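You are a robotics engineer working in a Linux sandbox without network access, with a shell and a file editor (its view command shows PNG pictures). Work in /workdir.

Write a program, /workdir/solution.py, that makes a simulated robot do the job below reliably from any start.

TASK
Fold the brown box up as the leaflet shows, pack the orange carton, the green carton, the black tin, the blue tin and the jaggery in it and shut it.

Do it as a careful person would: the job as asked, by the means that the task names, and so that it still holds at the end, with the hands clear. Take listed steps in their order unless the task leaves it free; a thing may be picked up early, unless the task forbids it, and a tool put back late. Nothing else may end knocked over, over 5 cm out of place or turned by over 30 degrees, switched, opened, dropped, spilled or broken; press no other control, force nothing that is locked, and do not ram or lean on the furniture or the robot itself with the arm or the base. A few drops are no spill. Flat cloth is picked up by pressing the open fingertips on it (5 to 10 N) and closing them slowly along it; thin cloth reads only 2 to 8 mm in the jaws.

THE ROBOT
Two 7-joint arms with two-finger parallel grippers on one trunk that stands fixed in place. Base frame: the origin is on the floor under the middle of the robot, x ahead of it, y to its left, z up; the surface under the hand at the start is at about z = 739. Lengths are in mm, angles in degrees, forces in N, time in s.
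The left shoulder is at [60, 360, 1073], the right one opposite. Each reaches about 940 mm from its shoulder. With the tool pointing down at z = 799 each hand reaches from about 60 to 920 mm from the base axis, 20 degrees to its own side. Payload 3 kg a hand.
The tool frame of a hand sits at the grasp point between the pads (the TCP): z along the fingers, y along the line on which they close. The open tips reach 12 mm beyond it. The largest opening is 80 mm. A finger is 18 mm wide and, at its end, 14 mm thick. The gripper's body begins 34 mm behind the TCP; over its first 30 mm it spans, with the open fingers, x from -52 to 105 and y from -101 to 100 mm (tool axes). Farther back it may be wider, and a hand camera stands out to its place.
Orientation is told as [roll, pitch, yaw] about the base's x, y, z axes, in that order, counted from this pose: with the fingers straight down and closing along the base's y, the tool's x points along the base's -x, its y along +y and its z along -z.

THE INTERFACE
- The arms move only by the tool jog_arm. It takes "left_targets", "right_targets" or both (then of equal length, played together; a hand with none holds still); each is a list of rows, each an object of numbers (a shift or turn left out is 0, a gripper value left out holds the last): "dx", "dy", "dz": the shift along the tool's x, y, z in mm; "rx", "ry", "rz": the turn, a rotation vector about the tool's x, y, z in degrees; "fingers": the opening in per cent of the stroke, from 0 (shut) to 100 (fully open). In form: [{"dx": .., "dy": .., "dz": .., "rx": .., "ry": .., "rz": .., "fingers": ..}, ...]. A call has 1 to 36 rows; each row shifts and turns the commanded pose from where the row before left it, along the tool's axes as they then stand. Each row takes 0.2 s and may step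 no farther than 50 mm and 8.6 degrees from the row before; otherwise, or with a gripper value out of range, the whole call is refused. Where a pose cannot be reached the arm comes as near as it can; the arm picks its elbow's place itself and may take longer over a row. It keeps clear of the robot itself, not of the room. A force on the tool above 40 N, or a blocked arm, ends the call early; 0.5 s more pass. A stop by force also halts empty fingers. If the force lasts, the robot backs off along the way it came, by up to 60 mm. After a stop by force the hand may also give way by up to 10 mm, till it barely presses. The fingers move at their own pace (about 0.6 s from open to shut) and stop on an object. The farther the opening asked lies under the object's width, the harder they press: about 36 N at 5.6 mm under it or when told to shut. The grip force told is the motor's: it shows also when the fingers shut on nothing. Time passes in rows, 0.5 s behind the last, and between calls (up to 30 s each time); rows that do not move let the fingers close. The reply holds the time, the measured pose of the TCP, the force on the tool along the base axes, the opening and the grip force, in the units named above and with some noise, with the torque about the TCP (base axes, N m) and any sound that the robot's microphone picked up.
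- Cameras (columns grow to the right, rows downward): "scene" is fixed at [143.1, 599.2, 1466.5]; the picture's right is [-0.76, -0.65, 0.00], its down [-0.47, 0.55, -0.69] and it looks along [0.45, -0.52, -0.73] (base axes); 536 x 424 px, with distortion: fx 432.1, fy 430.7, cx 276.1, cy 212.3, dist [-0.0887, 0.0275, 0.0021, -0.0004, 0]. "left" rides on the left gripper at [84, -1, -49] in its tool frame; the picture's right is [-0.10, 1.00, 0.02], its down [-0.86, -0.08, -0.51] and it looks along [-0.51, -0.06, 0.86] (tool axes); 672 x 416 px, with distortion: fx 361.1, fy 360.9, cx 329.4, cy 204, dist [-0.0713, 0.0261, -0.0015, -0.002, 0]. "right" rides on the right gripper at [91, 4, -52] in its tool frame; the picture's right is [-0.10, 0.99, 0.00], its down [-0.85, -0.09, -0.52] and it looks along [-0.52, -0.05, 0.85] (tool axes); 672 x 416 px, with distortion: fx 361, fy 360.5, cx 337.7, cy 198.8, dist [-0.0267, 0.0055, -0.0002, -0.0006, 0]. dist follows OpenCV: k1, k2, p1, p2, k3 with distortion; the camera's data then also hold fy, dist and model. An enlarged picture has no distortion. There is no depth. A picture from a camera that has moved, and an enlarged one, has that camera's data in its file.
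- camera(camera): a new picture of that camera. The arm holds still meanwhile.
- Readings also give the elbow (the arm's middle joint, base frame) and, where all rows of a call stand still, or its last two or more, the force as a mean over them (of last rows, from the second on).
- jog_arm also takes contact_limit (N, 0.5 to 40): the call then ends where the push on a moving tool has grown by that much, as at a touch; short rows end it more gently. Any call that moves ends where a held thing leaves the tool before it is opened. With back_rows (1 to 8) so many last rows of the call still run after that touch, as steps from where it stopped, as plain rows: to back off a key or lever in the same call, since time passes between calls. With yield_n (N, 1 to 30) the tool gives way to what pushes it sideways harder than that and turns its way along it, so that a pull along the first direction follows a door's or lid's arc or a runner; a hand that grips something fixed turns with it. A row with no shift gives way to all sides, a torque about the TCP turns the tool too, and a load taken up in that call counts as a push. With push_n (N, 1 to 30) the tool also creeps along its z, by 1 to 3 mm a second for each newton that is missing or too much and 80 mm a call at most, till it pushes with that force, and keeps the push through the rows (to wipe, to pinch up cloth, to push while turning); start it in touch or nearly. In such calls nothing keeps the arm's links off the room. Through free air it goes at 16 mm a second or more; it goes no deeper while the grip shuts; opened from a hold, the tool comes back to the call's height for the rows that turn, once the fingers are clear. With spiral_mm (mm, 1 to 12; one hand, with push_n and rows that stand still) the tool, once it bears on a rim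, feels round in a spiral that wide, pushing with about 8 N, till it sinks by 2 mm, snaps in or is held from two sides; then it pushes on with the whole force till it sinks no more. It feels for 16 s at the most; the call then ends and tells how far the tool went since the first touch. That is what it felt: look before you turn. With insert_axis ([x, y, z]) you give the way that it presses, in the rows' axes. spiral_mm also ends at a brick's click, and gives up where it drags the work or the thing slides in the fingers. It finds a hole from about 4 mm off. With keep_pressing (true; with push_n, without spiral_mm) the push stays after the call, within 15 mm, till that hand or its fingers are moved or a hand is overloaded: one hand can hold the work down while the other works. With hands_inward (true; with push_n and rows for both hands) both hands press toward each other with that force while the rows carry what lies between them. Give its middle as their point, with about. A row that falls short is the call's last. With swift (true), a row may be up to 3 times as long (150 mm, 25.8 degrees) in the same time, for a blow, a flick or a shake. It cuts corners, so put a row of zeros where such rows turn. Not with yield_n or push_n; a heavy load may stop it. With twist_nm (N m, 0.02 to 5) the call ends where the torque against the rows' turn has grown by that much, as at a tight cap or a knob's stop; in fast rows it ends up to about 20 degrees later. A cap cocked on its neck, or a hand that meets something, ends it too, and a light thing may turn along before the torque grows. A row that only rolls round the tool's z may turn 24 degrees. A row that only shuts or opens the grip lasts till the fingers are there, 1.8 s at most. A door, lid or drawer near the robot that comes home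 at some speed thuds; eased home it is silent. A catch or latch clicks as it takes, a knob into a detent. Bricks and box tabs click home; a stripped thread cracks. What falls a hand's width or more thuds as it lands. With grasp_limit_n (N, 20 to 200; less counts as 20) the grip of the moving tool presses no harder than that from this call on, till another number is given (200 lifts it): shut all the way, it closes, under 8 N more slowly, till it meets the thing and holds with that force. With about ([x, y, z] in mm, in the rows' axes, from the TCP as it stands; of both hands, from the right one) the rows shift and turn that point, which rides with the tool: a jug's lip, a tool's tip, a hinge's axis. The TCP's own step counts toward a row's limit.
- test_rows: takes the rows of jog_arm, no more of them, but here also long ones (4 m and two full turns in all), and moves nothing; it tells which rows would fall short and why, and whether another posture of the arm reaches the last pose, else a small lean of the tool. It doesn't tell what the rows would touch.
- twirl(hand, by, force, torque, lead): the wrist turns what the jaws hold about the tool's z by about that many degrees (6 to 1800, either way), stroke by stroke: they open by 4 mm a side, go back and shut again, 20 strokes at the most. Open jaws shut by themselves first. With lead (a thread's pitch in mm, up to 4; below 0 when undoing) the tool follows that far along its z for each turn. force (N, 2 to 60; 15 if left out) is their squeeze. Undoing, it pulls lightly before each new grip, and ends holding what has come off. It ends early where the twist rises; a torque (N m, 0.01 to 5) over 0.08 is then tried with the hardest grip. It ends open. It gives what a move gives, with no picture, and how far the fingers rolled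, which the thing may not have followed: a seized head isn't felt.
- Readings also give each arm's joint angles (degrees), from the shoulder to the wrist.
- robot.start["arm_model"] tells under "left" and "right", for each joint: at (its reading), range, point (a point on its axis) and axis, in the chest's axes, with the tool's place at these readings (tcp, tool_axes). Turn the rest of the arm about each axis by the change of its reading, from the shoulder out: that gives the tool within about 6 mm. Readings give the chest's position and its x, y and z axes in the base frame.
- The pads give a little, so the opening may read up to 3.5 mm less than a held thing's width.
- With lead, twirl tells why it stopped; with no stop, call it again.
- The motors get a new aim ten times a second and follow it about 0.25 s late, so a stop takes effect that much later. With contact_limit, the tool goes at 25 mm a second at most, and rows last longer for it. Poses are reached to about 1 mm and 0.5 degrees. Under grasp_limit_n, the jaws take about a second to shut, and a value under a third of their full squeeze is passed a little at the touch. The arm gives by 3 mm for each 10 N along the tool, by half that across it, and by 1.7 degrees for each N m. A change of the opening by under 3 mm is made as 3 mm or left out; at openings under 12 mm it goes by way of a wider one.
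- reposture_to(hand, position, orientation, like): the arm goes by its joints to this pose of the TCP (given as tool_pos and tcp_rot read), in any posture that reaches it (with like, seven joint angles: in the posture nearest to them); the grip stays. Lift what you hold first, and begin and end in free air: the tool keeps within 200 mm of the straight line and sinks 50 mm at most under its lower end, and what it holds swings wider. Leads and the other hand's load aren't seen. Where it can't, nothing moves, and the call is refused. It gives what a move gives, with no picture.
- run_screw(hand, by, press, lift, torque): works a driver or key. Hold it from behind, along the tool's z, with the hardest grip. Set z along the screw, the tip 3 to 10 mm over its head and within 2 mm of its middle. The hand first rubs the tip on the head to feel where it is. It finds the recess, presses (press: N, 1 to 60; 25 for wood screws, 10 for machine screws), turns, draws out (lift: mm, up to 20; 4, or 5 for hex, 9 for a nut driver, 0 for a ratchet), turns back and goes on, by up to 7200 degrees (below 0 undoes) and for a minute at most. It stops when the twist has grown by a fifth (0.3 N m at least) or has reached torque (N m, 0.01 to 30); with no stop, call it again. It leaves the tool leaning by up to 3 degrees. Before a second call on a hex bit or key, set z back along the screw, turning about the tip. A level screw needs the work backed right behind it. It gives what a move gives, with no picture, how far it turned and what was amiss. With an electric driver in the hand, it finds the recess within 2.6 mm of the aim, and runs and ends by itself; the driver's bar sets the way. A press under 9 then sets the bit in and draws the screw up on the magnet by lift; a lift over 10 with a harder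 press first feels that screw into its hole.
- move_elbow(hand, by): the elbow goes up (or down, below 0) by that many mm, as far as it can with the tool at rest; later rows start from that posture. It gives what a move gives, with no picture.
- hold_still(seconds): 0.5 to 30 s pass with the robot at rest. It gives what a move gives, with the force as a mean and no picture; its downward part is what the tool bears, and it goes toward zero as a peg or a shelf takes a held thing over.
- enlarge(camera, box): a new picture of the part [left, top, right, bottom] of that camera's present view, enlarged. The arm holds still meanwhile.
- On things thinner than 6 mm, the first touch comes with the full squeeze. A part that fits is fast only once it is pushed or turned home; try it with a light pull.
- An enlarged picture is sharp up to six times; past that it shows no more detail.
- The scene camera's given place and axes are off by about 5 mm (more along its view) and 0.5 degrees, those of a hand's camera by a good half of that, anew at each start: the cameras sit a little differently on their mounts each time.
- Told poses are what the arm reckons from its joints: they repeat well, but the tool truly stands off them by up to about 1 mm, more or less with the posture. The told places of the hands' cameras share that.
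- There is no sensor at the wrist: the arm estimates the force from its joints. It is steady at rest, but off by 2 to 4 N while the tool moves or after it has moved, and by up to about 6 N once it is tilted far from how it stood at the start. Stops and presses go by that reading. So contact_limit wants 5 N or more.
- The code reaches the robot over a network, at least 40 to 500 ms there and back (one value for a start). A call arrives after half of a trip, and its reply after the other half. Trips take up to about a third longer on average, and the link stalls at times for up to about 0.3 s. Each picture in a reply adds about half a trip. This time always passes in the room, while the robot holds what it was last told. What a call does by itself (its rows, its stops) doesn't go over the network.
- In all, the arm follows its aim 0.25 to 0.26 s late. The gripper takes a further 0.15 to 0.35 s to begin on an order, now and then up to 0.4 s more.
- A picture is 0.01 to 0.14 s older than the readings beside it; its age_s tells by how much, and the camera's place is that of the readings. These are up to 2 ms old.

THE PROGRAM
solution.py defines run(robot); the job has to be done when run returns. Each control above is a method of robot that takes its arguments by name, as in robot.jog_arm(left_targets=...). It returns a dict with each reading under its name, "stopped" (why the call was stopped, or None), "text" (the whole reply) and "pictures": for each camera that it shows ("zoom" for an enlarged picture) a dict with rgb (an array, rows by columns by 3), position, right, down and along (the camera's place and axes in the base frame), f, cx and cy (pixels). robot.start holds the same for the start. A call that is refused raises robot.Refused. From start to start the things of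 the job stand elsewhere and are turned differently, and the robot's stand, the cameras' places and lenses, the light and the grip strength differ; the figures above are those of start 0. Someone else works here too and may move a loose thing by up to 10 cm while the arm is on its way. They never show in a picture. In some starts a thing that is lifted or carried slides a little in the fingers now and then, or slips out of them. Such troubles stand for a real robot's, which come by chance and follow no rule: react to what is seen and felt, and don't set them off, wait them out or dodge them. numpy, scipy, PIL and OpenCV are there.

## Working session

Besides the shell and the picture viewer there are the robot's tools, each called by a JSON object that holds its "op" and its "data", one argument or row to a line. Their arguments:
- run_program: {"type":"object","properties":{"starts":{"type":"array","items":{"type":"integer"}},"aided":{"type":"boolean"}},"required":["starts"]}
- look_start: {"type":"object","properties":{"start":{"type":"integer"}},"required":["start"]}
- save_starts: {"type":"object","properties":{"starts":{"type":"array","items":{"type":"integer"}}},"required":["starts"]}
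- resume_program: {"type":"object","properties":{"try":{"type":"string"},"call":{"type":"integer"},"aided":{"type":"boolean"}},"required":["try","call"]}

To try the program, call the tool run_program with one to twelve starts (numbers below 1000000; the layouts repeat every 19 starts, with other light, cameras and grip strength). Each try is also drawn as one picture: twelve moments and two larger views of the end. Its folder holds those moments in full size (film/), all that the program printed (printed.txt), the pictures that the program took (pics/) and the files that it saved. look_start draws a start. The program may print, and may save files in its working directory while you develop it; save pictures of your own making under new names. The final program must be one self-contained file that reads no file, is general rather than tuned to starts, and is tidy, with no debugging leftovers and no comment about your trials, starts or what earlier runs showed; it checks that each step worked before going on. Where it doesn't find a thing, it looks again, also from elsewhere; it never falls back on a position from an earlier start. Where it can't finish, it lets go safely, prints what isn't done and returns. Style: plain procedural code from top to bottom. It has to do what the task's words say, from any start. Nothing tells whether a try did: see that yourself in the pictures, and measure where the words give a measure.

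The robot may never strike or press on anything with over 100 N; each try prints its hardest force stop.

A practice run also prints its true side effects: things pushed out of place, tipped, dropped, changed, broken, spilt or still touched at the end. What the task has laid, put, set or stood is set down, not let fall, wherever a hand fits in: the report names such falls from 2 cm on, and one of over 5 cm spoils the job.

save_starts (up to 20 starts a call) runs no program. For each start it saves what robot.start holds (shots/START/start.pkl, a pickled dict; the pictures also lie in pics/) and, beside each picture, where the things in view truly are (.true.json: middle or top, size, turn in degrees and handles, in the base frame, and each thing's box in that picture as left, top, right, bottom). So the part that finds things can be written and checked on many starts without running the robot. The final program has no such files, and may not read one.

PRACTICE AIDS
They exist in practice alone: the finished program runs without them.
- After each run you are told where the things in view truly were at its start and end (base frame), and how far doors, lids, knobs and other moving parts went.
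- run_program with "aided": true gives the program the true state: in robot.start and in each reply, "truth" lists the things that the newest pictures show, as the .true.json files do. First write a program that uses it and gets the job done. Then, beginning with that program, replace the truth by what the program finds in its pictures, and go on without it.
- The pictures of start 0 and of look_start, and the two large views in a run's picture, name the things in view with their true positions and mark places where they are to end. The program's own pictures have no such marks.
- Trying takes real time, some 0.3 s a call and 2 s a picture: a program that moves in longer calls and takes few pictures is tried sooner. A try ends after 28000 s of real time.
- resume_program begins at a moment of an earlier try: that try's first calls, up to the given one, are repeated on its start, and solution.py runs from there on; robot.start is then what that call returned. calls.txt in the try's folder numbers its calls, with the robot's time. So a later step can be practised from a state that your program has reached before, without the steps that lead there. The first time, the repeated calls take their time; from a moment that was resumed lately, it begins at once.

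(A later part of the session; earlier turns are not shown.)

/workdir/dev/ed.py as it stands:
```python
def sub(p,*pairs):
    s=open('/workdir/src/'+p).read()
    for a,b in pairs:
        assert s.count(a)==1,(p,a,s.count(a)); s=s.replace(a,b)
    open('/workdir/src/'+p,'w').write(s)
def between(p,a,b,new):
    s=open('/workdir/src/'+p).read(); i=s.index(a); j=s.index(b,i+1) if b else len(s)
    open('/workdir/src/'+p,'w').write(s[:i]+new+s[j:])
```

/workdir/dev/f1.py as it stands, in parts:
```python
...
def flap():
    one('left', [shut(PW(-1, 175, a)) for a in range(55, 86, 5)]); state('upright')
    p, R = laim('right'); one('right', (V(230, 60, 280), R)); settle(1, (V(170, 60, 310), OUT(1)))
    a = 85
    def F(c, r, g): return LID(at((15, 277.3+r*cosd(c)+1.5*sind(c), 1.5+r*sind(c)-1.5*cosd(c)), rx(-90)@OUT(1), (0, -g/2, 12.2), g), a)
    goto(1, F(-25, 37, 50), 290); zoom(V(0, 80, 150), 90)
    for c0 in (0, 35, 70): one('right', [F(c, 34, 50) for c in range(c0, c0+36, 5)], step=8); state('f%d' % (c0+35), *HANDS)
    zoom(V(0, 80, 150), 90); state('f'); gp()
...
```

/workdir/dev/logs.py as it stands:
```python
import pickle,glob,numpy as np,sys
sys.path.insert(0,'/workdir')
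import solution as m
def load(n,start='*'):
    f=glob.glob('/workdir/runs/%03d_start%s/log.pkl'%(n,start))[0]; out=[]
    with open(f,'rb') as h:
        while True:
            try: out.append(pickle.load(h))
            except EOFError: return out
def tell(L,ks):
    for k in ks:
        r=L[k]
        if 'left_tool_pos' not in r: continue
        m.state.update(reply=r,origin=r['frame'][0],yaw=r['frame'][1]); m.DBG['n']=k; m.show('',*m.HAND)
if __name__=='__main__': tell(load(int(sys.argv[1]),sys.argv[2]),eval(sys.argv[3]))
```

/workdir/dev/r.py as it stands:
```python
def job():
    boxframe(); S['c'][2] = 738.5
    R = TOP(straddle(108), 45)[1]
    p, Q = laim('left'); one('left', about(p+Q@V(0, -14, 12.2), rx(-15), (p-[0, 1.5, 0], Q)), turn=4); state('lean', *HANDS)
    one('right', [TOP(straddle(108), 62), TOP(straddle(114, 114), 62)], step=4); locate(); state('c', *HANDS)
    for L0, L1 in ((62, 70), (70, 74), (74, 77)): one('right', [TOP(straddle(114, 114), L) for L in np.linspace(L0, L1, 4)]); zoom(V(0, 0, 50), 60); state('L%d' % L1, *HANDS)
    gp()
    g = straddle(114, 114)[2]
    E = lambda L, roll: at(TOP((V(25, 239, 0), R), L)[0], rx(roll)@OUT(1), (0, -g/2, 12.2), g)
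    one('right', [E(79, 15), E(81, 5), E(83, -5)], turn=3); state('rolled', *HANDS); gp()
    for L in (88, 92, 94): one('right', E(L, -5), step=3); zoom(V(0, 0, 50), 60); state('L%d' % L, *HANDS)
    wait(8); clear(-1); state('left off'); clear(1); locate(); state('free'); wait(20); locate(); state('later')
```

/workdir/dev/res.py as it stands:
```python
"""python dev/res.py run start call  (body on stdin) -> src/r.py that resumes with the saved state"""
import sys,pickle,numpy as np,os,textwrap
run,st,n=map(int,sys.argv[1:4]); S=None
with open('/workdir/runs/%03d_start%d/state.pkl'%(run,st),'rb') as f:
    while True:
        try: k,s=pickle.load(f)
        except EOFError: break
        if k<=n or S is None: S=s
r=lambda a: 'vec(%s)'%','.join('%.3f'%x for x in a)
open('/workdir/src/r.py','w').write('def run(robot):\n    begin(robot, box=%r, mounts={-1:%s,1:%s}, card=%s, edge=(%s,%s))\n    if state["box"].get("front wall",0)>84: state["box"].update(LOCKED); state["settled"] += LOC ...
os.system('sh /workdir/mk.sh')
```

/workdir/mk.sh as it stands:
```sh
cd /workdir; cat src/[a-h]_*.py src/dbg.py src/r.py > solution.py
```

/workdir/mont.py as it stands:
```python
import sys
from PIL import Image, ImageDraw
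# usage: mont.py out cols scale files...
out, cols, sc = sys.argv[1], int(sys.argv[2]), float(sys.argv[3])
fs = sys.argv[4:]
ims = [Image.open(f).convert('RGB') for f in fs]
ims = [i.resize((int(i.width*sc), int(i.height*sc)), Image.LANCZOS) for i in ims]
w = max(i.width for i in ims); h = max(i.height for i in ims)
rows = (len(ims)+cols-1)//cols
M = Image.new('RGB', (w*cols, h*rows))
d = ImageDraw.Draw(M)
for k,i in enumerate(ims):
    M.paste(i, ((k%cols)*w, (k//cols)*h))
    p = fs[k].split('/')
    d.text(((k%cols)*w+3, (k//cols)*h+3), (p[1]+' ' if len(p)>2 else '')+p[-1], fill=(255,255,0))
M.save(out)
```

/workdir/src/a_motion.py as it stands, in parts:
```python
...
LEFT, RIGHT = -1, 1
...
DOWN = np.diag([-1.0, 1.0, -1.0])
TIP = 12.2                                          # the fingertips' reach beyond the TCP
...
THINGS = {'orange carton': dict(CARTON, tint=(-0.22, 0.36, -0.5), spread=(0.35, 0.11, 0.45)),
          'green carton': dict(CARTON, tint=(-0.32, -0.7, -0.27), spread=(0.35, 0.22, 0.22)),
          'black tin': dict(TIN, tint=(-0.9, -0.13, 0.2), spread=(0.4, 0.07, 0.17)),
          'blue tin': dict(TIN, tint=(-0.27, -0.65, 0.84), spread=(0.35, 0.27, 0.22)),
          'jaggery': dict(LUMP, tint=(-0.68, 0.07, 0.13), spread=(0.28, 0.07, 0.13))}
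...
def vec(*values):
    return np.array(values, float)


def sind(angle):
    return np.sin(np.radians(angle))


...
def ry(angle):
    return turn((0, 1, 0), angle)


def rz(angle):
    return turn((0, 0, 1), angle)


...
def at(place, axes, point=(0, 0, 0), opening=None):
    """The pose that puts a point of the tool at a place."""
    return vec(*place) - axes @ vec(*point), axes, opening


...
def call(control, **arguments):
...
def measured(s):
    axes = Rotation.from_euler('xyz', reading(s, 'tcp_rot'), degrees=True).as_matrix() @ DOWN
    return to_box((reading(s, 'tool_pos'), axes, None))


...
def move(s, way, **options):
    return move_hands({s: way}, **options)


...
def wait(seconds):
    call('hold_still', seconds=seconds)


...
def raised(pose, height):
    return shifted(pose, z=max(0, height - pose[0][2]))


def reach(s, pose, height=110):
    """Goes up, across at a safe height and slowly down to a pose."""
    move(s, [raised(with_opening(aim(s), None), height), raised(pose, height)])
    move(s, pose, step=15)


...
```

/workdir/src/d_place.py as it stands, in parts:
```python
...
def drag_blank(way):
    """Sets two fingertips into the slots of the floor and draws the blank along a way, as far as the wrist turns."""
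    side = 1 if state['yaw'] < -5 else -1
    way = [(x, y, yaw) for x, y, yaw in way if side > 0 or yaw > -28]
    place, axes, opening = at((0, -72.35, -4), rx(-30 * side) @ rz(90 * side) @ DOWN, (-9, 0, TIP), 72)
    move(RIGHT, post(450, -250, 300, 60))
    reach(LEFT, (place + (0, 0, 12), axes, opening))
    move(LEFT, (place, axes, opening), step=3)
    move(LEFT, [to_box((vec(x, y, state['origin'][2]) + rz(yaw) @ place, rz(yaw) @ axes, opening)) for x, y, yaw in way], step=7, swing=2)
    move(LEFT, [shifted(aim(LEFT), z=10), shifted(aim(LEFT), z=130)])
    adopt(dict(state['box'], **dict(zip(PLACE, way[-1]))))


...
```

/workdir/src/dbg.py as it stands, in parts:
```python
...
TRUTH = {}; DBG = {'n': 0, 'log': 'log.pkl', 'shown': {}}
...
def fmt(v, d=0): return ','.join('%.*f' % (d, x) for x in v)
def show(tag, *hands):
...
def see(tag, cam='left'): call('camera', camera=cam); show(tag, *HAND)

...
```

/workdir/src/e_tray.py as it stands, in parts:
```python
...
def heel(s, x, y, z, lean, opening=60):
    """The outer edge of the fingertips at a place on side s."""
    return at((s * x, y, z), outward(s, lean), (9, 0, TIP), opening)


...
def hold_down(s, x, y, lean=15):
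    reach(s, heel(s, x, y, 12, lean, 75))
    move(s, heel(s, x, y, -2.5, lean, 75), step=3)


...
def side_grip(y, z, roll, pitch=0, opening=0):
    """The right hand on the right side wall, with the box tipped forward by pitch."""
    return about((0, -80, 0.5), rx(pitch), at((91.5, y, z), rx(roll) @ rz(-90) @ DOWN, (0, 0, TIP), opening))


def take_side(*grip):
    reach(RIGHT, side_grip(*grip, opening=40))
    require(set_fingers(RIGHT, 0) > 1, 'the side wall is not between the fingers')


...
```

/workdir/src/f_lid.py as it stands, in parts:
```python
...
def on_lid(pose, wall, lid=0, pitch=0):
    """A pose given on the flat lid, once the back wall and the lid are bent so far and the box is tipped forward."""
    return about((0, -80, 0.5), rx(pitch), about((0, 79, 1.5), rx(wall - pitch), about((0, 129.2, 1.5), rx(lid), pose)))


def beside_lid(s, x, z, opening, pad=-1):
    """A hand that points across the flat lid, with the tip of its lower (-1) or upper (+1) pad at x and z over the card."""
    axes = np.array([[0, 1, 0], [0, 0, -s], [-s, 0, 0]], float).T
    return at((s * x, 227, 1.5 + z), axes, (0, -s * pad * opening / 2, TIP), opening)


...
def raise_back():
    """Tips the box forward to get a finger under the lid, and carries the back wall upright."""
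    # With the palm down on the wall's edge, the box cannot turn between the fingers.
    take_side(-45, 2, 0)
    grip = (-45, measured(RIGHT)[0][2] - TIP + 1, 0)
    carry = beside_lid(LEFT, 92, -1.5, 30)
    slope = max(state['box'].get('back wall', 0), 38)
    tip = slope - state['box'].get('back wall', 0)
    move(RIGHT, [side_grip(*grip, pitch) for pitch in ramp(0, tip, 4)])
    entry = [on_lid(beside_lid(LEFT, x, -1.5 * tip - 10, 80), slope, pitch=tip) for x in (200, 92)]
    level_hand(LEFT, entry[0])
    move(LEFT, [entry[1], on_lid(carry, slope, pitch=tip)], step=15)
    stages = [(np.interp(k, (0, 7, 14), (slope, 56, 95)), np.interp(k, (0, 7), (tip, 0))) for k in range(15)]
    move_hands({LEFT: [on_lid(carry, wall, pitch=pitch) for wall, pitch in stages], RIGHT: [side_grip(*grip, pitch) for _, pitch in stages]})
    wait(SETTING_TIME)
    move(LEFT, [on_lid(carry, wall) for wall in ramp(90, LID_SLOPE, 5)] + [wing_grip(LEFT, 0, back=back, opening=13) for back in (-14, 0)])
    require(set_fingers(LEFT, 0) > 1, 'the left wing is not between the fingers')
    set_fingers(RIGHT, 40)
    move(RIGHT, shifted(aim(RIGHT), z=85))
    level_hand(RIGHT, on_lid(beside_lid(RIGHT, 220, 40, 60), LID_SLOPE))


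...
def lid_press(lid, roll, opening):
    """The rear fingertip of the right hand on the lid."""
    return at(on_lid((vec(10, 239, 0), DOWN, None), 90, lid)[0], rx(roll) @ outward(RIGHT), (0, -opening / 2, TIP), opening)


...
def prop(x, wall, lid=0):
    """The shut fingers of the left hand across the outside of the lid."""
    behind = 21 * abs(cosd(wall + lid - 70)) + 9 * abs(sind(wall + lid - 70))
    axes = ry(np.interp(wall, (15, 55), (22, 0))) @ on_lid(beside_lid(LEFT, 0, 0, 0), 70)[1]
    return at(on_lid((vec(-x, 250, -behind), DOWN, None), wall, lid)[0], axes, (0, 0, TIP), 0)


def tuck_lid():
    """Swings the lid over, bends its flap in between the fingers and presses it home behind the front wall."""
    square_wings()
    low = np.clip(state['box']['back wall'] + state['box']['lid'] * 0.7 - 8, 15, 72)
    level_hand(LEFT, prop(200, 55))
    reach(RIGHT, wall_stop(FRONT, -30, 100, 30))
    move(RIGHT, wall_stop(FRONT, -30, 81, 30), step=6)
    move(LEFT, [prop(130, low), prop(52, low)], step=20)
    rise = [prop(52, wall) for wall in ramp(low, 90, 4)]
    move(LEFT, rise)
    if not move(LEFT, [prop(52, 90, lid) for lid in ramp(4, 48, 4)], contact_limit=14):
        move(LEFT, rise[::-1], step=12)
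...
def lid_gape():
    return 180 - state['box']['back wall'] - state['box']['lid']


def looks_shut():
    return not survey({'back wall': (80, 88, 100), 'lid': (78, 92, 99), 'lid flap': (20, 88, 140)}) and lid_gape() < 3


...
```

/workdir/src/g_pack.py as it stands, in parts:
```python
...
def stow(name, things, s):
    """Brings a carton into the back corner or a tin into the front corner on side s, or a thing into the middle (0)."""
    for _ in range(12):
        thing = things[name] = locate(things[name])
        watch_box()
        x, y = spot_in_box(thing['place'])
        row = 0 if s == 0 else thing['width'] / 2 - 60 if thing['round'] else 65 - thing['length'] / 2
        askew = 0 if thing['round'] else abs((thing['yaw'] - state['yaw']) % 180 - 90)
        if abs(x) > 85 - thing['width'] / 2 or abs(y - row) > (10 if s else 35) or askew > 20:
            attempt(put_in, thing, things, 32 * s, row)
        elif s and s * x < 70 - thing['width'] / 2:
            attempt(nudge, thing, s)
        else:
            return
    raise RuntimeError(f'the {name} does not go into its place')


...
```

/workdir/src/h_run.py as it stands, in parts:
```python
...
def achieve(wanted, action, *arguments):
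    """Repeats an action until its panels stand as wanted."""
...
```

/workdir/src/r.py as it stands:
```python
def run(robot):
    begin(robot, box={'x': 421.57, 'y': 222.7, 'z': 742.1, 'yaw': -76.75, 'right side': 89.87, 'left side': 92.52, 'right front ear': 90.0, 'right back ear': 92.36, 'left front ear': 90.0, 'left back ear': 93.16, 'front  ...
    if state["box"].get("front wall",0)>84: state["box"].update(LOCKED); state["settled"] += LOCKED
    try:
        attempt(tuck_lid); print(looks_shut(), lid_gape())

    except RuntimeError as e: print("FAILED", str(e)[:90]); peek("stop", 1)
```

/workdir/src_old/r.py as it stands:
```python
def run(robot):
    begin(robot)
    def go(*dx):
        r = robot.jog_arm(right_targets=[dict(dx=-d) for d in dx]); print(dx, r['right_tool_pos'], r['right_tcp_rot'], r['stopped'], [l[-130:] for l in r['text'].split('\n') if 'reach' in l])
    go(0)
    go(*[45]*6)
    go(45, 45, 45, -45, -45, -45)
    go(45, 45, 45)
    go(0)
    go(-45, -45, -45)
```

```bash
cd /workdir/dev; python - <<'E'
from logs import *
L=load(89,81); tell(L,range(17,27))
print('75'); L=load(86,75); tell(L,range(len(L)-21,len(L)-13))
E
cd ..; F=($(ls runs/089_start81/pics/*t.png)); python mont.py /tmp/m.png 2 0.8 ${F[-2]} ${F[-1]}
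```

```text
17 : l(-211.0,150.6,170.1)F(-2,-1,-0)g80.0 r(10.3,-52.6,126.9)F(0,2,-1)g80.0
18 : l(-211.0,150.6,170.2)F(-2,-1,0)g80.0 r(9.7,-41.7,121.5)F(0,-1,0)g53.1
19 : l(-165.2,144.1,204.8)F(-0,-1,1)g69.8 r(9.9,-40.8,122.0)F(-1,-1,1)g53.1
20 : l(-14.7,124.2,129.8)F(-0,-1,2)g69.8 r(9.8,-40.8,121.9)F(-0,-1,1)g53.1
21 : l(-14.7,124.7,50.1)F(-1,-2,2)g69.8 r(10.0,-40.9,122.0)F(0,-0,1)g53.1
22 : l(-14.8,94.2,50.4)F(-1,3,1)g69.8 r(9.6,-41.3,121.9)F(1,-2,1)g53.4
23 : l(-14.8,94.6,50.5)F(-0,4,1)g69.8 r(9.4,-38.7,113.0)F(0,-5,-0)g38.4
24 : l(-14.8,94.1,50.4)F(-0,3,1)g69.8 r(9.3,-46.3,96.2)F(-1,-2,0)g38.4
25 : l(-14.8,94.1,50.4)F(-0,3,1)g69.8 r(10.0,-48.4,89.5)F(-1,-1,-2)g38.4
26 : l(-14.7,94.2,50.4)F(-0,3,1)g69.8 r(9.9,-50.2,82.7)F(1,-3,-1)g38.4
75
478 : l(-15.6,124.1,129.4)F(-1,0,-1)g70.0 r(9.7,-41.4,122.0)F(0,-1,0)g53.8
479 : l(-14.9,124.2,49.7)F(0,-0,1)g70.0 r(9.4,-41.4,122.1)F(0,-1,1)g54.0
480 : l(-15.6,93.9,50.1)F(0,4,0)g70.0 r(9.2,-41.6,122.2)F(-1,-2,1)g54.0
481 : l(-15.4,94.4,50.3)F(0,6,-0)g70.0 r(9.2,-39.6,113.6)F(-0,-4,2)g38.8
482 : l(-15.4,93.9,50.3)F(0,5,-0)g70.0 r(9.4,-47.1,96.3)F(1,-3,3)g38.5
483 : l(-15.3,93.9,50.2)F(0,5,-0)g70.0 r(9.4,-48.6,90.4)F(0,-3,3)g38.5
484 : l(-15.4,93.9,50.2)F(0,4,-0)g70.0 r(9.5,-50.7,82.9)F(-0,-3,2)g38.5
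485 : l(-15.2,92.7,49.8)F(-0,1,-1)g70.0 r(9.6,-48.0,66.9)F(1,1,0)g38.2
```

View /tmp/m.png

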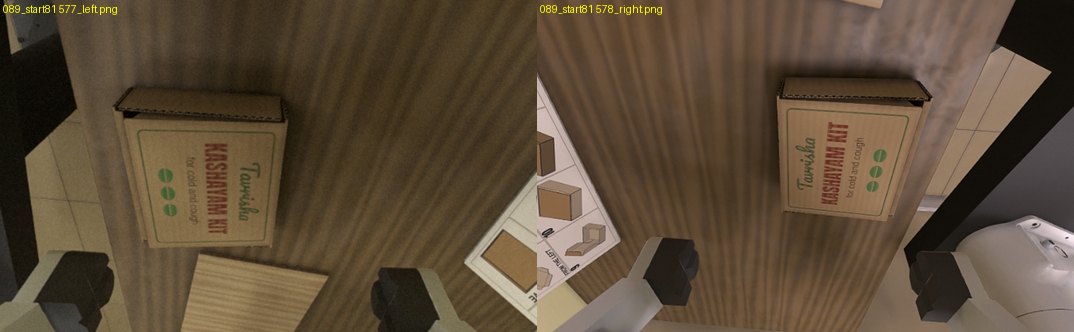

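```bash
cd /workdir/dev; python - <<'E'
from logs import *
L=load(89,81); tell(L,range(27,31))
for st in (75,73,68,65):
    L=load(86,st); ks=[k for k,r in enumerate(L) if 'clock' in r and 'clock' in L[k-1] and r['clock']-L[k-1]['clock']>7.9]; tell(L,[ks[-1]])
E
cd ..; grep -h heard runs/086_start7*/notes.txt runs/086_start7*/printed.txt | sort | uniq -c | head; python dev/res.py 89 81 40 <<'E'
reach(RIGHT, lid_press(72, -3, 30), 150)
for l in (84, 86, 88, 89.5, 91, 92):
    move(RIGHT, lid_press(l, -3, 30), step=3); see('p%s' % l)
wait(3); print(looks_shut(), lid_gape())
E
tail -2 runs/089_start81/calls.txt
```

```text
27 : l(-15.1,94.8,50.3)F(-1,4,0)g69.8 r(9.6,-48.9,75.7)F(5,-7,19)g38.1
28 : l(-15.1,94.8,50.3)F(-1,4,0)g69.8 r(9.4,-48.6,75.7)F(4,-6,19)g37.8
29 : l(-164.7,144.4,205.3)F(-1,-1,1)g69.8 r(9.3,-48.5,75.7)F(4,-6,19)g37.8
30 : l(-164.9,144.8,205.0)F(-0,-1,1)g69.8 r(10.4,-48.0,129.7)F(-1,1,-1)g37.8
486 : l(-15.3,92.7,49.8)F(-0,1,-1)g70.0 r(9.5,-48.3,66.8)F(1,1,-0)g38.2
483 : l(-15.3,93.5,50.3)F(-2,3,2)g70.0 r(10.3,-48.4,67.3)F(-0,-1,0)g37.7
484 : l(-15.6,93.0,49.9)F(-0,0,0)g69.8 r(9.9,-49.1,67.0)F(0,-0,2)g38.2
477 : l(-15.4,93.2,50.1)F(-1,1,0)g70.0 r(10.1,-48.6,66.5)F(-1,1,2)g38.5
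      1   189 heard: click, click
      1   191 heard: click, click
      2   193 heard: click, click
517 1196.8 s camera
518 1197.5 s camera
```

```bash
cd /workdir; python dev/res.py 86 81 478 <<'E'
global move
_m = move; seen = {}
def move(s, way, **o):
    r = _m(s, way, **o); call('camera', camera='right'); call('camera', camera='scene'); B = TRUTH['brown box']; t = ''
    for n in THINGS:
        if n in TRUTH:
            v = fmt((vec(*TRUTH[n]['centre']) - B['centre']) @ rz(B['yaw']))
            if seen.get(n) != v: t += ' %s(%s)' % (n[:3], v)
            if n not in seen: t += fmt(TRUTH[n]['size'])
            seen[n] = v
    if t: print('    ', t)
    show('m'); return r
tuck_lid()
E
```

```text
(no output)
```

{"op": "resume_program", "data": {
  "try": "086_start81",
  "call": 478,
  "aided": true
}}

```text
start 81: the program ran to its end; ended at 1210 s after 79 calls; force stops 0; side effects: none; picture: runs/090_start81/film.png
truly, at the start (base frame, mm): brown box middle [405.0, 227.0, 744.0], turned -55.0 degrees; orange carton middle [591.0, -13.0, 761.0], turned -137.0 degrees; brown box inside top [406.0, 228.0, 745.0], turned -55.0 degrees; green carton middle [488.0, 5.0, 761.0], turned -163.0 degrees; black tin middle [492.0, -72.0, 761.0], turned 141.0 degrees; blue tin middle [605.0, -114.0, 761.0], turned -65.0 degrees; jaggery middle [570.0, -170.0, 761.0], turned 2.0 degrees; brown box back wall middle [490.0, 287.0, 744.0], turned to -0.0 degrees (shut 90.0, open 0.0); brown box right back ear middle [557.0, 192.0, 744.0], turned to 0.0 degrees (shut 90.0, open 0.0); brown box right side middle [472.0, 132.0, 744.0], turned to 0.0 degrees (shut 90.0, open 0.0); remedy board middle [552.0, -88.0, 747.0], turned 2.0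 degrees; brown box lid middle [570.0, 345.0, 744.0], turned to 0.0 degrees (shut 90.0, open 0.0); brown box left back ear middle [422.0, 382.0, 744.0], turned to 0.0 degrees (shut 90.0, open 0.0); brown box right lid wing middle [634.0, 260.0, 744.0], turned to 0.0 degrees (shut 90.0, open 0.0); brown box left side middle [337.0, 322.0, 744.0], turned to 0.0 degrees (shut 90.0, open 0.0); brown box front wall middle [320.0, 166.0, 744.0], turned to -0.0 degrees (shut 90.0, open 0.0)
truly, at the end (base frame, mm): brown box middle [422.0, 208.0, 744.0], turned -77.0 degrees; orange carton middle [460.0, 162.0, 756.0], turned -166.0 degrees; brown box inside top [423.0, 209.0, 745.0], turned -77.0 degrees; green carton middle [434.0, 266.0, 756.0], turned -167.0 degrees; black tin middle [392.0, 146.0, 755.0], turned 142.0 degrees; blue tin middle [367.0, 252.0, 755.0], turned -64.0 degrees; jaggery middle [416.0, 209.0, 755.0], turned -84.0 degrees; brown box wall top middle [348.0, 191.0, 794.0], turned to 84.1 degrees (shut 90.0, open 0.0); brown box lid flap middle [356.0, 193.0, 772.0], turned to 86.4 degrees (shut 90.0, open 0.0); brown box inner wall middle [351.0, 191.0, 770.0], turned to 95.4 degrees (shut 90.0, open 0.0); brown box front wall middle [344.0, 190.0, 769.0], turned to 89.5 degrees (shut 90.0, open 0.0); brown box lid middle [428.0, 210.0, 793.0], turned to 92.8 degrees (shut 90.0, open 0.0); brown box left lid wing middle [406.0, 293.0, 774.0], turned to 93.5 degrees (shut 90.0, open 0.0); brown box left side middle [400.0, 297.0, 769.0], turned to 90.5 degrees (shut 90.0, open 0.0); brown box right lid wing middle [446.0, 125.0, 774.0], turned to 91.1 degrees (shut 90.0, open 0.0); brown box right side middle [443.0, 120.0, 769.0], turned to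 90.4 degrees (shut 90.0, open 0.0)
truly, parts that move: brown box back wall turns from 90 (shut) to 0 (open) degrees: -0 at the start, -0 to 90.6 on the way, 88.1 at the end; brown box right back ear turns from 90 (shut) to 0 (open) degrees: 0 at the start, 0 to 92.9 on the way, 89.5 at the end; brown box right side turns from 90 (shut) to 0 (open) degrees: 0 at the start, 0 to 90.4 on the way, 90.4 at the end; brown box lid turns from 90 (shut) to 0 (open) degrees: 0 at the start, -1.9 to 92.8 on the way, 92.8 at the end; brown box left back ear turns from 90 (shut) to 0 (open) degrees: 0 at the start, 0 to 93.5 on the way, 89.5 at the end; brown box right lid wing turns from 90 (shut) to 0 (open) degrees: 0 at the start, 0 to 91.1 on the way, 91.1 at the end; brown box left side turns from 90 (shut) to 0 (open) degrees: 0 at the start, 0 to 90.5 on the way, 90.5 at the end; brown box front wall turns from 90 (shut) to 0 (open) degrees: -0 at the start, -0 to 89.5 on the way, 89.5 at the end
      ora(56,25,12)68,41,21 gre(-51,24,12)68,41,21 bla(55,-46,11)47,46,20 blu(-53,-44,11)47,46,20 jag(1,-6,11)55,54,20
3 m: box(-0,6,2)y-0t0 RW=91 LW=94 LS=90 RS=90 RBE=93 LBE=94 LID=-2 FL=49 WT=83
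7 m: BW=35 FW=90 IW=96
10 m:
13 m:
      ora(55,25,12) gre(-51,23,12) bla(56,-45,11) jag(-0,-6,11)
16 m: box(1,5,2)y-1t0
      ora(56,26,12) gre(-52,25,12) bla(55,-44,11) blu(-54,-42,11) jag(-0,-5,11)
19 m: box(6,1,2)y-1t0 LBE=93 LID=6
      ora(56,25,12) gre(-51,25,12) bla(55,-45,11)
22 m: box(12,1,2)y1t0 LID=46 BW=91
      ora(55,26,12) gre(-52,26,12) bla(53,-45,11) blu(-55,-41,11) jag(-1,-5,11)
26 m: box(13,-1,2)y2t0
      ora(55,25,12) bla(54,-46,11) blu(-55,-42,11) jag(-0,-5,11)
29 m: box(13,-2,2)y3t0 LID=45
32 m:
35 m: LID=46
      ora(54,25,12) gre(-53,27,12) bla(53,-45,11) blu(-56,-41,11) jag(-1,-5,11)
38 m: box(14,-2,2)y3t0
      ora(54,26,12) bla(53,-44,11) blu(-55,-40,11) jag(-1,-4,11)
41 m: box(13,-3,2)y3t0 LID=59
44 m:
      ora(55,26,12) gre(-52,26,12) bla(54,-45,11) jag(-1,-5,11)
48 m: LID=67 FL=61
      ora(55,25,12) bla(54,-46,11) blu(-55,-42,11) jag(-0,-5,11)
51 m: box(13,-2,2)y3t0 FL=60
54 m: LBE=92 FL=59 BW=84
57 m: RBE=91 FL=58
      ora(55,26,12) gre(-52,25,12) bla(53,-45,11) jag(-2,-6,11)
60 m: box(13,-3,2)y2t0 LID=62 FL=69 BW=88
      ora(55,25,12) bla(53,-46,11)
63 m: LID=67 FL=110 BW=86
      ora(55,26,12) gre(-52,26,12) bla(54,-44,11) jag(-1,-5,11)
66 m: box(13,-4,2)y1t0 LID=74 FL=112
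      ora(54,27,12) gre(-53,27,12) bla(53,-44,11)
69 m: box(14,-4,2)y1t0 LID=77
      ora(54,26,12) gre(-52,25,12) bla(53,-45,11) blu(-55,-43,11) jag(-1,-6,11)
72 m: box(14,-3,2)y1t0 LBE=91 LID=80 FL=113
      ora(53,27,12) gre(-54,25,12) bla(54,-43,11) blu(-55,-44,11) jag(-2,-6,11)
75 m: box(14,-3,2)y-0t0 RBE=90 LBE=90 LID=92 FL=87 WT=84 BW=88
79 m: LID=93 FL=86 IW=95
```

```bash
cd /workdir/dev && python - <<'E'
from ed import *
sub('f_lid.py',("""    axes = ry(np.interp(wall, (15, 55), (22, 0))) @ on_lid(beside_lid(LEFT, 0, 0, 0), 70)[1]
    return at(on_lid((vec(-x, 250, -behind), DOWN, None), wall, lid)[0], axes, (0, 0, TIP), 0)""",
"""    lean = np.interp(wall, (15, 32), (16, 0))
    place = on_lid(at((-x - 100 * sind(lean), 250, -behind), DOWN), wall, lid)[0]
    return at(place, ry(lean) @ on_lid(beside_lid(LEFT, 0, 0, 0), 70)[1], (0, 0, TIP), 0)"""),
("across the outside of the lid.","across the outside of the lid, with the wrist kept off the table."),
("* 0.7 - 8, 15, 72)","* 0.7 - 6, 17, 72)"))
sub('g_pack.py',("row = 0 if s == 0 else thing['width'] / 2 - 60 if thing['round'] else 65 - thing['length'] / 2","row, leeway = (0, 30) if s == 0 else (-36, 5) if thing['round'] else (30, 8)"),
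("abs(y - row) > (10 if s else 35)","abs(y - row) > leeway"),
('''or a thing into the middle (0)."""''','''or a thing into the middle (0).

    Room is left along the walls for the lid's wings and flap.
    """'''))
E
cd .. && python dev/res.py 86 63 237 <<'E'
global bend_wing
_b = bend_wing; n = []
def bend_wing(s, wall):
    if s == LEFT and not n:
        n.append(1); raise RuntimeError('test')
    _b(s, wall)
achieve({'back wall': (20, 42, 75), 'left lid wing': (50, 94, 120), 'right lid wing': (15, 94, 120), 'lid flap': (30, 49, 120)}, fold_lid); show('end')
E
grep " box " runs/086_start63/notes.txt | grep LBE= | head -3
```

```text
111 t247 box 485,159,-76 m0.91 err -0,0,0,0 LS=92 LFE=-35 LBE=-34
239 t548 box 487,156,-75 m0.92 err -0,-0,0,-0 LBE=93
```

```bash
cd /workdir && sed -n '/try:/,/except/p' src/r.py | sed '1d;$d' | cut -c9- > /tmp/body.py && python dev/res.py 86 63 239 < /tmp/body.py && tail -n 12 src/r.py | cut -c1-100
```

```text
    if state["box"].get("front wall",0)>84: state["box"].update(LOCKED); state["settled"] += LOCKED
    try:
        global bend_wing
        _b = bend_wing; n = []
        def bend_wing(s, wall):
            if s == LEFT and not n:
                n.append(1); raise RuntimeError('test')
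            _b(s, wall)
        achieve({'back wall': (20, 42, 75), 'left lid wing': (50, 94, 120), 'right lid wing': (15, 9


    except RuntimeError as e: print("FAILED", str(e)[:90]); peek("stop", 1)
```

{"op": "resume_program", "data": {
  "try": "086_start63",
  "call": 239,
  "aided": true
}}

```text
start 63: the program ran to its end; ended at 777 s after 91 calls; force stops 2, the hardest at 62 N; side effects: none; picture: runs/091_start63/film.png
truly, at the start (base frame, mm): brown box middle [588.0, 180.0, 733.0], turned -26.0 degrees; orange carton middle [783.0, -147.0, 751.0], turned -25.0 degrees; brown box inside top [589.0, 181.0, 735.0], turned -26.0 degrees; green carton middle [682.0, -98.0, 751.0], turned 89.0 degrees; black tin middle [744.0, -213.0, 750.0], turned -128.0 degrees; blue tin middle [638.0, -166.0, 750.0], turned -64.0 degrees; jaggery middle [634.0, -265.0, 750.0], turned -178.0 degrees; brown box back wall middle [634.0, 273.0, 733.0], turned to -0.0 degrees (shut 90.0, open 0.0); brown box left side middle [483.0, 231.0, 733.0], turned to 0.0 degrees (shut 90.0, open 0.0); brown box left back ear middle [529.0, 324.0, 733.0], turned to 0.0 degrees (shut 90.0, open 0.0); brown box right side middle [693.0, 128.0, 733.0], turned to 0.0 degrees (shut 90.0, open 0.0); brown box right back ear middle [738.0, 222.0, 733.0], turned to 0.0 degrees (shut 90.0, open 0.0); brown box front wall middle [542.0, 86.0, 733.0], turned to -0.0 degrees (shut 90.0, open 0.0); brown box lid middle [678.0, 362.0, 733.0], turned to 0.0 degrees (shut 90.0, open 0.0); brown box wall top middle [530.0, 61.0, 733.0], turned to -0.0 degrees (shut 90.0, open 0.0); brown box left front ear middle [437.0, 137.0, 733.0], turned to -0.0 degrees (shut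 90.0, open 0.0)
truly, at the end (base frame, mm): brown box middle [446.0, 116.0, 733.0], turned -66.0 degrees; orange carton middle [783.0, -147.0, 751.0], turned -25.0 degrees; brown box inside top [447.0, 117.0, 735.0], turned -66.0 degrees; green carton middle [682.0, -98.0, 751.0], turned 89.0 degrees; black tin middle [744.0, -213.0, 750.0], turned -128.0 degrees; blue tin middle [638.0, -166.0, 750.0], turned -64.0 degrees; jaggery middle [634.0, -265.0, 750.0], turned -178.0 degrees; brown box left lid wing middle [559.0, 280.0, 823.0], turned to 31.8 degrees (shut 90.0, open 0.0); brown box right lid wing middle [631.0, 105.0, 830.0], turned to 93.3 degrees (shut 90.0, open 0.0); brown box lid flap middle [670.0, 217.0, 874.0], turned to 0.6 degrees (shut 90.0, open 0.0); brown box left back ear middle [487.0, 204.0, 758.0], turned to 93.3 degrees (shut 90.0, open 0.0); brown box lid middle [605.0, 188.0, 813.0], turned to 0.1 degrees (shut 90.0, open 0.0); brown box right back ear middle [539.0, 89.0, 758.0], turned to 93.5 degrees (shut 90.0, open 0.0); brown box left side middle [408.0, 200.0, 758.0], turned to 90.7 degrees (shut 90.0, open 0.0); brown box right side middle [483.0, 33.0, 758.0], turned to 91.1 degrees (shut 90.0, open 0.0); remedy board middle [698.0, -191.0, 736.0], turned -28.0 degrees
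truly, parts that move: brown box back wall turns from 90 (shut) to 0 (open) degrees: -0 at the start, -2.2 to 87.6 on the way, 40 at the end; brown box left side turns from 90 (shut) to 0 (open) degrees: 0 at the start, 0 to 156.1 on the way, 90.7 at the end; brown box left back ear turns from 90 (shut) to 0 (open) degrees: 0 at the start, -63.3 to 158.5 on the way, 93.3 at the end; brown box right side turns from 90 (shut) to 0 (open) degrees: 0 at the start, 0 to 153.6 on the way, 91.1 at the end; brown box right back ear turns from 90 (shut) to 0 (open) degrees: 0 at the start, -55 to 158 on the way, 93.5 at the end; brown box front wall turns from 90 (shut) to 0 (open) degrees: -0 at the start, -0 to 90.6 on the way, 89.5 at the end; brown box lid turns from 90 (shut) to 0 (open) degrees: 0 at the start, -0.9 to 9.1 on the way, 0.1 at the end; brown box wall top turns from 90 (shut) to 0 (open) degrees: -0 at the start, -0 to 98.3 on the way, 82.4 at the end
  2 STOP in row 7 (right hand): the force on the tool passed its limit at 50
  retry fold_lid stopped in row 7 (right hand): the force on the tool passed its limit at 50 N (the reading
4 trouble: l(-139.9,51.2,279.9)F(-0,-1,-1)g79.6 r(90.6,-45.4,17.4)F(1,-0,2)g40.0 box(-0,0,1)y0t0 RS=91 LS=91 RBE=94 LBE=94 RFE=90 LFE=90 WT=82 IW=97 FW=90 RW=1
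  20 amiss {'back wall': 0, 'left lid wing': 0, 'right lid wing': 1, 'lid flap': 1}
  retry fold_lid test
54 trouble: l(-117.5,83.8,152.4)F(-0,-1,-1)g2.6 r(27.0,111.1,226.3)F(-2,2,1)g2.9 box(-1,-6,4)y-1t2 RS=90 LBE=93 BW=74 RW=93 LW=31 LID=6 FL=1
  71 amiss {'left lid wing': 30, 'lid flap': -4}
  73 STOP in row 7 (right hand): the force on the tool passed its limit at 62
  retry fold_lid stopped in row 7 (right hand): the force on the tool passed its limit at 62 N (the reading
74 trouble: l(-220.5,188.9,310.0)F(1,1,-0)g79.7 r(91.8,-44.5,17.5)F(1,2,0)g40.0 box(-0,0,1)y-0t0 RS=91 BW=40 LW=32 LID=0
  90 amiss {'left lid wing': 30, 'lid flap': -2}
FAILED the left lid wing and the lid flap will not stay in place
91 stop: l(-219.7,100.1,310.1)F(-0,-0,-2)g79.7 r(219.6,100.7,311.4)F(1,1,-0)g79.9 box(0,0,1)y-0t0
```

```bash
cd /workdir/dev && python - <<'E'
from ed import *
sub('e_tray.py',("    reach(RIGHT, side_grip(*grip, opening=40))\n","    reach(RIGHT, raised(side_grip(*grip, opening=40), 28))\n    move(RIGHT, side_grip(*grip, opening=40), step=1.5)\n"),
("heel(s, x, y, -2.5, lean, 75), step=3)","heel(s, x, y, -2.5, lean, 75), step=2)"))
sub('d_place.py',("move(LEFT, (place, axes, opening), step=3)","move(LEFT, (place, axes, opening), step=2)"))
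sub('f_lid.py',("""    take_side(-45, 2, 0)
    grip = (-45, measured(RIGHT)[0][2] - TIP + 1, 0)
""","""    grip = (-45, 5.5, 0)
    take_side(*grip)
"""))
E
cd .. && sh mk.sh
```

```text
(no output)
```

{"op": "resume_program", "data": {
  "try": "086_start63",
  "call": 239,
  "aided": true
}}

```text
start 63: the program ran to its end; ended at 812 s after 97 calls; force stops 0; side effects: none; picture: runs/092_start63/film.png
truly, at the start (base frame, mm): brown box middle [588.0, 180.0, 733.0], turned -26.0 degrees; orange carton middle [783.0, -147.0, 751.0], turned -25.0 degrees; brown box inside top [589.0, 181.0, 735.0], turned -26.0 degrees; green carton middle [682.0, -98.0, 751.0], turned 89.0 degrees; black tin middle [744.0, -213.0, 750.0], turned -128.0 degrees; blue tin middle [638.0, -166.0, 750.0], turned -64.0 degrees; jaggery middle [634.0, -265.0, 750.0], turned -178.0 degrees; brown box back wall middle [634.0, 273.0, 733.0], turned to -0.0 degrees (shut 90.0, open 0.0); brown box left side middle [483.0, 231.0, 733.0], turned to 0.0 degrees (shut 90.0, open 0.0); brown box left back ear middle [529.0, 324.0, 733.0], turned to 0.0 degrees (shut 90.0, open 0.0); brown box right side middle [693.0, 128.0, 733.0], turned to 0.0 degrees (shut 90.0, open 0.0); brown box right back ear middle [738.0, 222.0, 733.0], turned to 0.0 degrees (shut 90.0, open 0.0); brown box front wall middle [542.0, 86.0, 733.0], turned to -0.0 degrees (shut 90.0, open 0.0); brown box lid middle [678.0, 362.0, 733.0], turned to 0.0 degrees (shut 90.0, open 0.0); brown box wall top middle [530.0, 61.0, 733.0], turned to -0.0 degrees (shut 90.0, open 0.0); brown box left front ear middle [437.0, 137.0, 733.0], turned to -0.0 degrees (shut 90.0, open 0.0)
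truly, at the end (base frame, mm): brown box middle [444.0, 118.0, 733.0], turned -78.0 degrees; orange carton middle [783.0, -147.0, 751.0], turned -25.0 degrees; brown box inside top [446.0, 118.0, 735.0], turned -78.0 degrees; green carton middle [682.0, -98.0, 751.0], turned 89.0 degrees; black tin middle [744.0, -213.0, 750.0], turned -128.0 degrees; blue tin middle [638.0, -166.0, 750.0], turned -64.0 degrees; jaggery middle [634.0, -265.0, 750.0], turned -178.0 degrees; brown box right lid wing middle [624.0, 70.0, 828.0], turned to 96.3 degrees (shut 90.0, open 0.0); brown box left lid wing middle [588.0, 247.0, 827.0], turned to 63.9 degrees (shut 90.0, open 0.0); brown box lid flap middle [671.0, 167.0, 879.0], turned to 54.1 degrees (shut 90.0, open 0.0); brown box lid middle [616.0, 155.0, 811.0], turned to -0.1 degrees (shut 90.0, open 0.0); brown box right back ear middle [530.0, 72.0, 758.0], turned to 93.2 degrees (shut 90.0, open 0.0); brown box right side middle [463.0, 29.0, 758.0], turned to 91.2 degrees (shut 90.0, open 0.0); brown box left back ear middle [503.0, 195.0, 758.0], turned to 93.0 degrees (shut 90.0, open 0.0); brown box left side middle [425.0, 207.0, 758.0], turned to 90.7 degrees (shut 90.0, open 0.0); brown box back wall middle [541.0, 139.0, 749.0], turned to 39.1 degrees (shut 90.0, open 0.0)
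truly, parts that move: brown box back wall turns from 90 (shut) to 0 (open) degrees: -0 at the start, -2 to 74.1 on the way, 39.1 at the end; brown box left side turns from 90 (shut) to 0 (open) degrees: 0 at the start, 0 to 90.7 on the way, 90.7 at the end; brown box left back ear turns from 90 (shut) to 0 (open) degrees: 0 at the start, 0 to 93.6 on the way, 93 at the end; brown box right side turns from 90 (shut) to 0 (open) degrees: 0 at the start, 0 to 91.6 on the way, 91.2 at the end; brown box right back ear turns from 90 (shut) to 0 (open) degrees: 0 at the start, 0 to 93.9 on the way, 93.2 at the end; brown box front wall turns from 90 (shut) to 0 (open) degrees: -0 at the start, -0 to 89.5 on the way, 89.5 at the end; brown box lid turns from 90 (shut) to 0 (open) degrees: 0 at the start, -1.2 to 10.9 on the way, -0.1 at the end; brown box wall top turns from 90 (shut) to 0 (open) degrees: -0 at the start, -0 to 82.4 on the way, 82.4 at the end
  retry fold_lid test
36 trouble: l(-117.1,83.7,152.1)F(-0,0,-1)g2.9 r(28.1,111.4,226.8)F(-2,1,0)g2.9 box(-2,-6,4)y-1t1 RS=91 LS=91 RBE=94 LBE=93 WT=82 IW=97 BW=74 FW=90 RW=96 LW=31 LID=6
  53 amiss {'left lid wing': 29, 'lid flap': -2}
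97 end: box(0,-0,1)y-0t0 RBE=93 BW=39 LW=64 LID=0 FL=54
```

```bash
cd /workdir && ls && cat mk.sh && wc -l src/* && cat src/r.py
```

```text
dev
mk.sh
mont.py
pics
runs
shots
solution.py
src
src_old
start0
cd /workdir; cat src/[a-h]_*.py src/dbg.py src/r.py > solution.py
  297 src/a_motion.py
  255 src/b_vision.py
   62 src/c_things.py
  175 src/d_place.py
   78 src/dbg.py
  172 src/e_tray.py
  234 src/f_lid.py
  155 src/g_pack.py
   53 src/h_run.py
   14 src/r.py
 1495 total
def run(robot):
    begin(robot, box={'x': 486.93, 'y': 155.94, 'z': 731.6, 'yaw': -75.01, 'right side': 89.73, 'left side': 90.5, 'right front ear': 90.0, 'right back ear': 93.74, 'left front ear': 90.0, 'left back ear': 93.02, 'front wall': 90.0, 'wall top': 83.0, 'inner wall': 96.0}, mounts={-1:vec(0.925,-2.462,-0.400,-0.044,0.111,-0.625),1:vec(1.155,1.290,8.453,0.039,-0.052,-0.291)}, card=vec(4.715,0.216,-0.297), edge=(vec(281.447,179.499,0.000),vec(0.978,0.208,0.000)))
    if state["box"].get("front wall",0)>84: state["box"].update(LOCKED); state["settled"] += LOCKED
    try:
        global bend_wing
        _b = bend_wing; n = []
        def bend_wing(s, wall):
            if s == LEFT and not n:
                n.append(1); raise RuntimeError('test')
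            _b(s, wall)
        achieve({'back wall': (20, 42, 75), 'left lid wing': (50, 94, 120), 'right lid wing': (15, 94, 120), 'lid flap': (30, 49, 120)}, fold_lid); show('end')


    except RuntimeError as e: print("FAILED", str(e)[:90]); peek("stop", 1)
```

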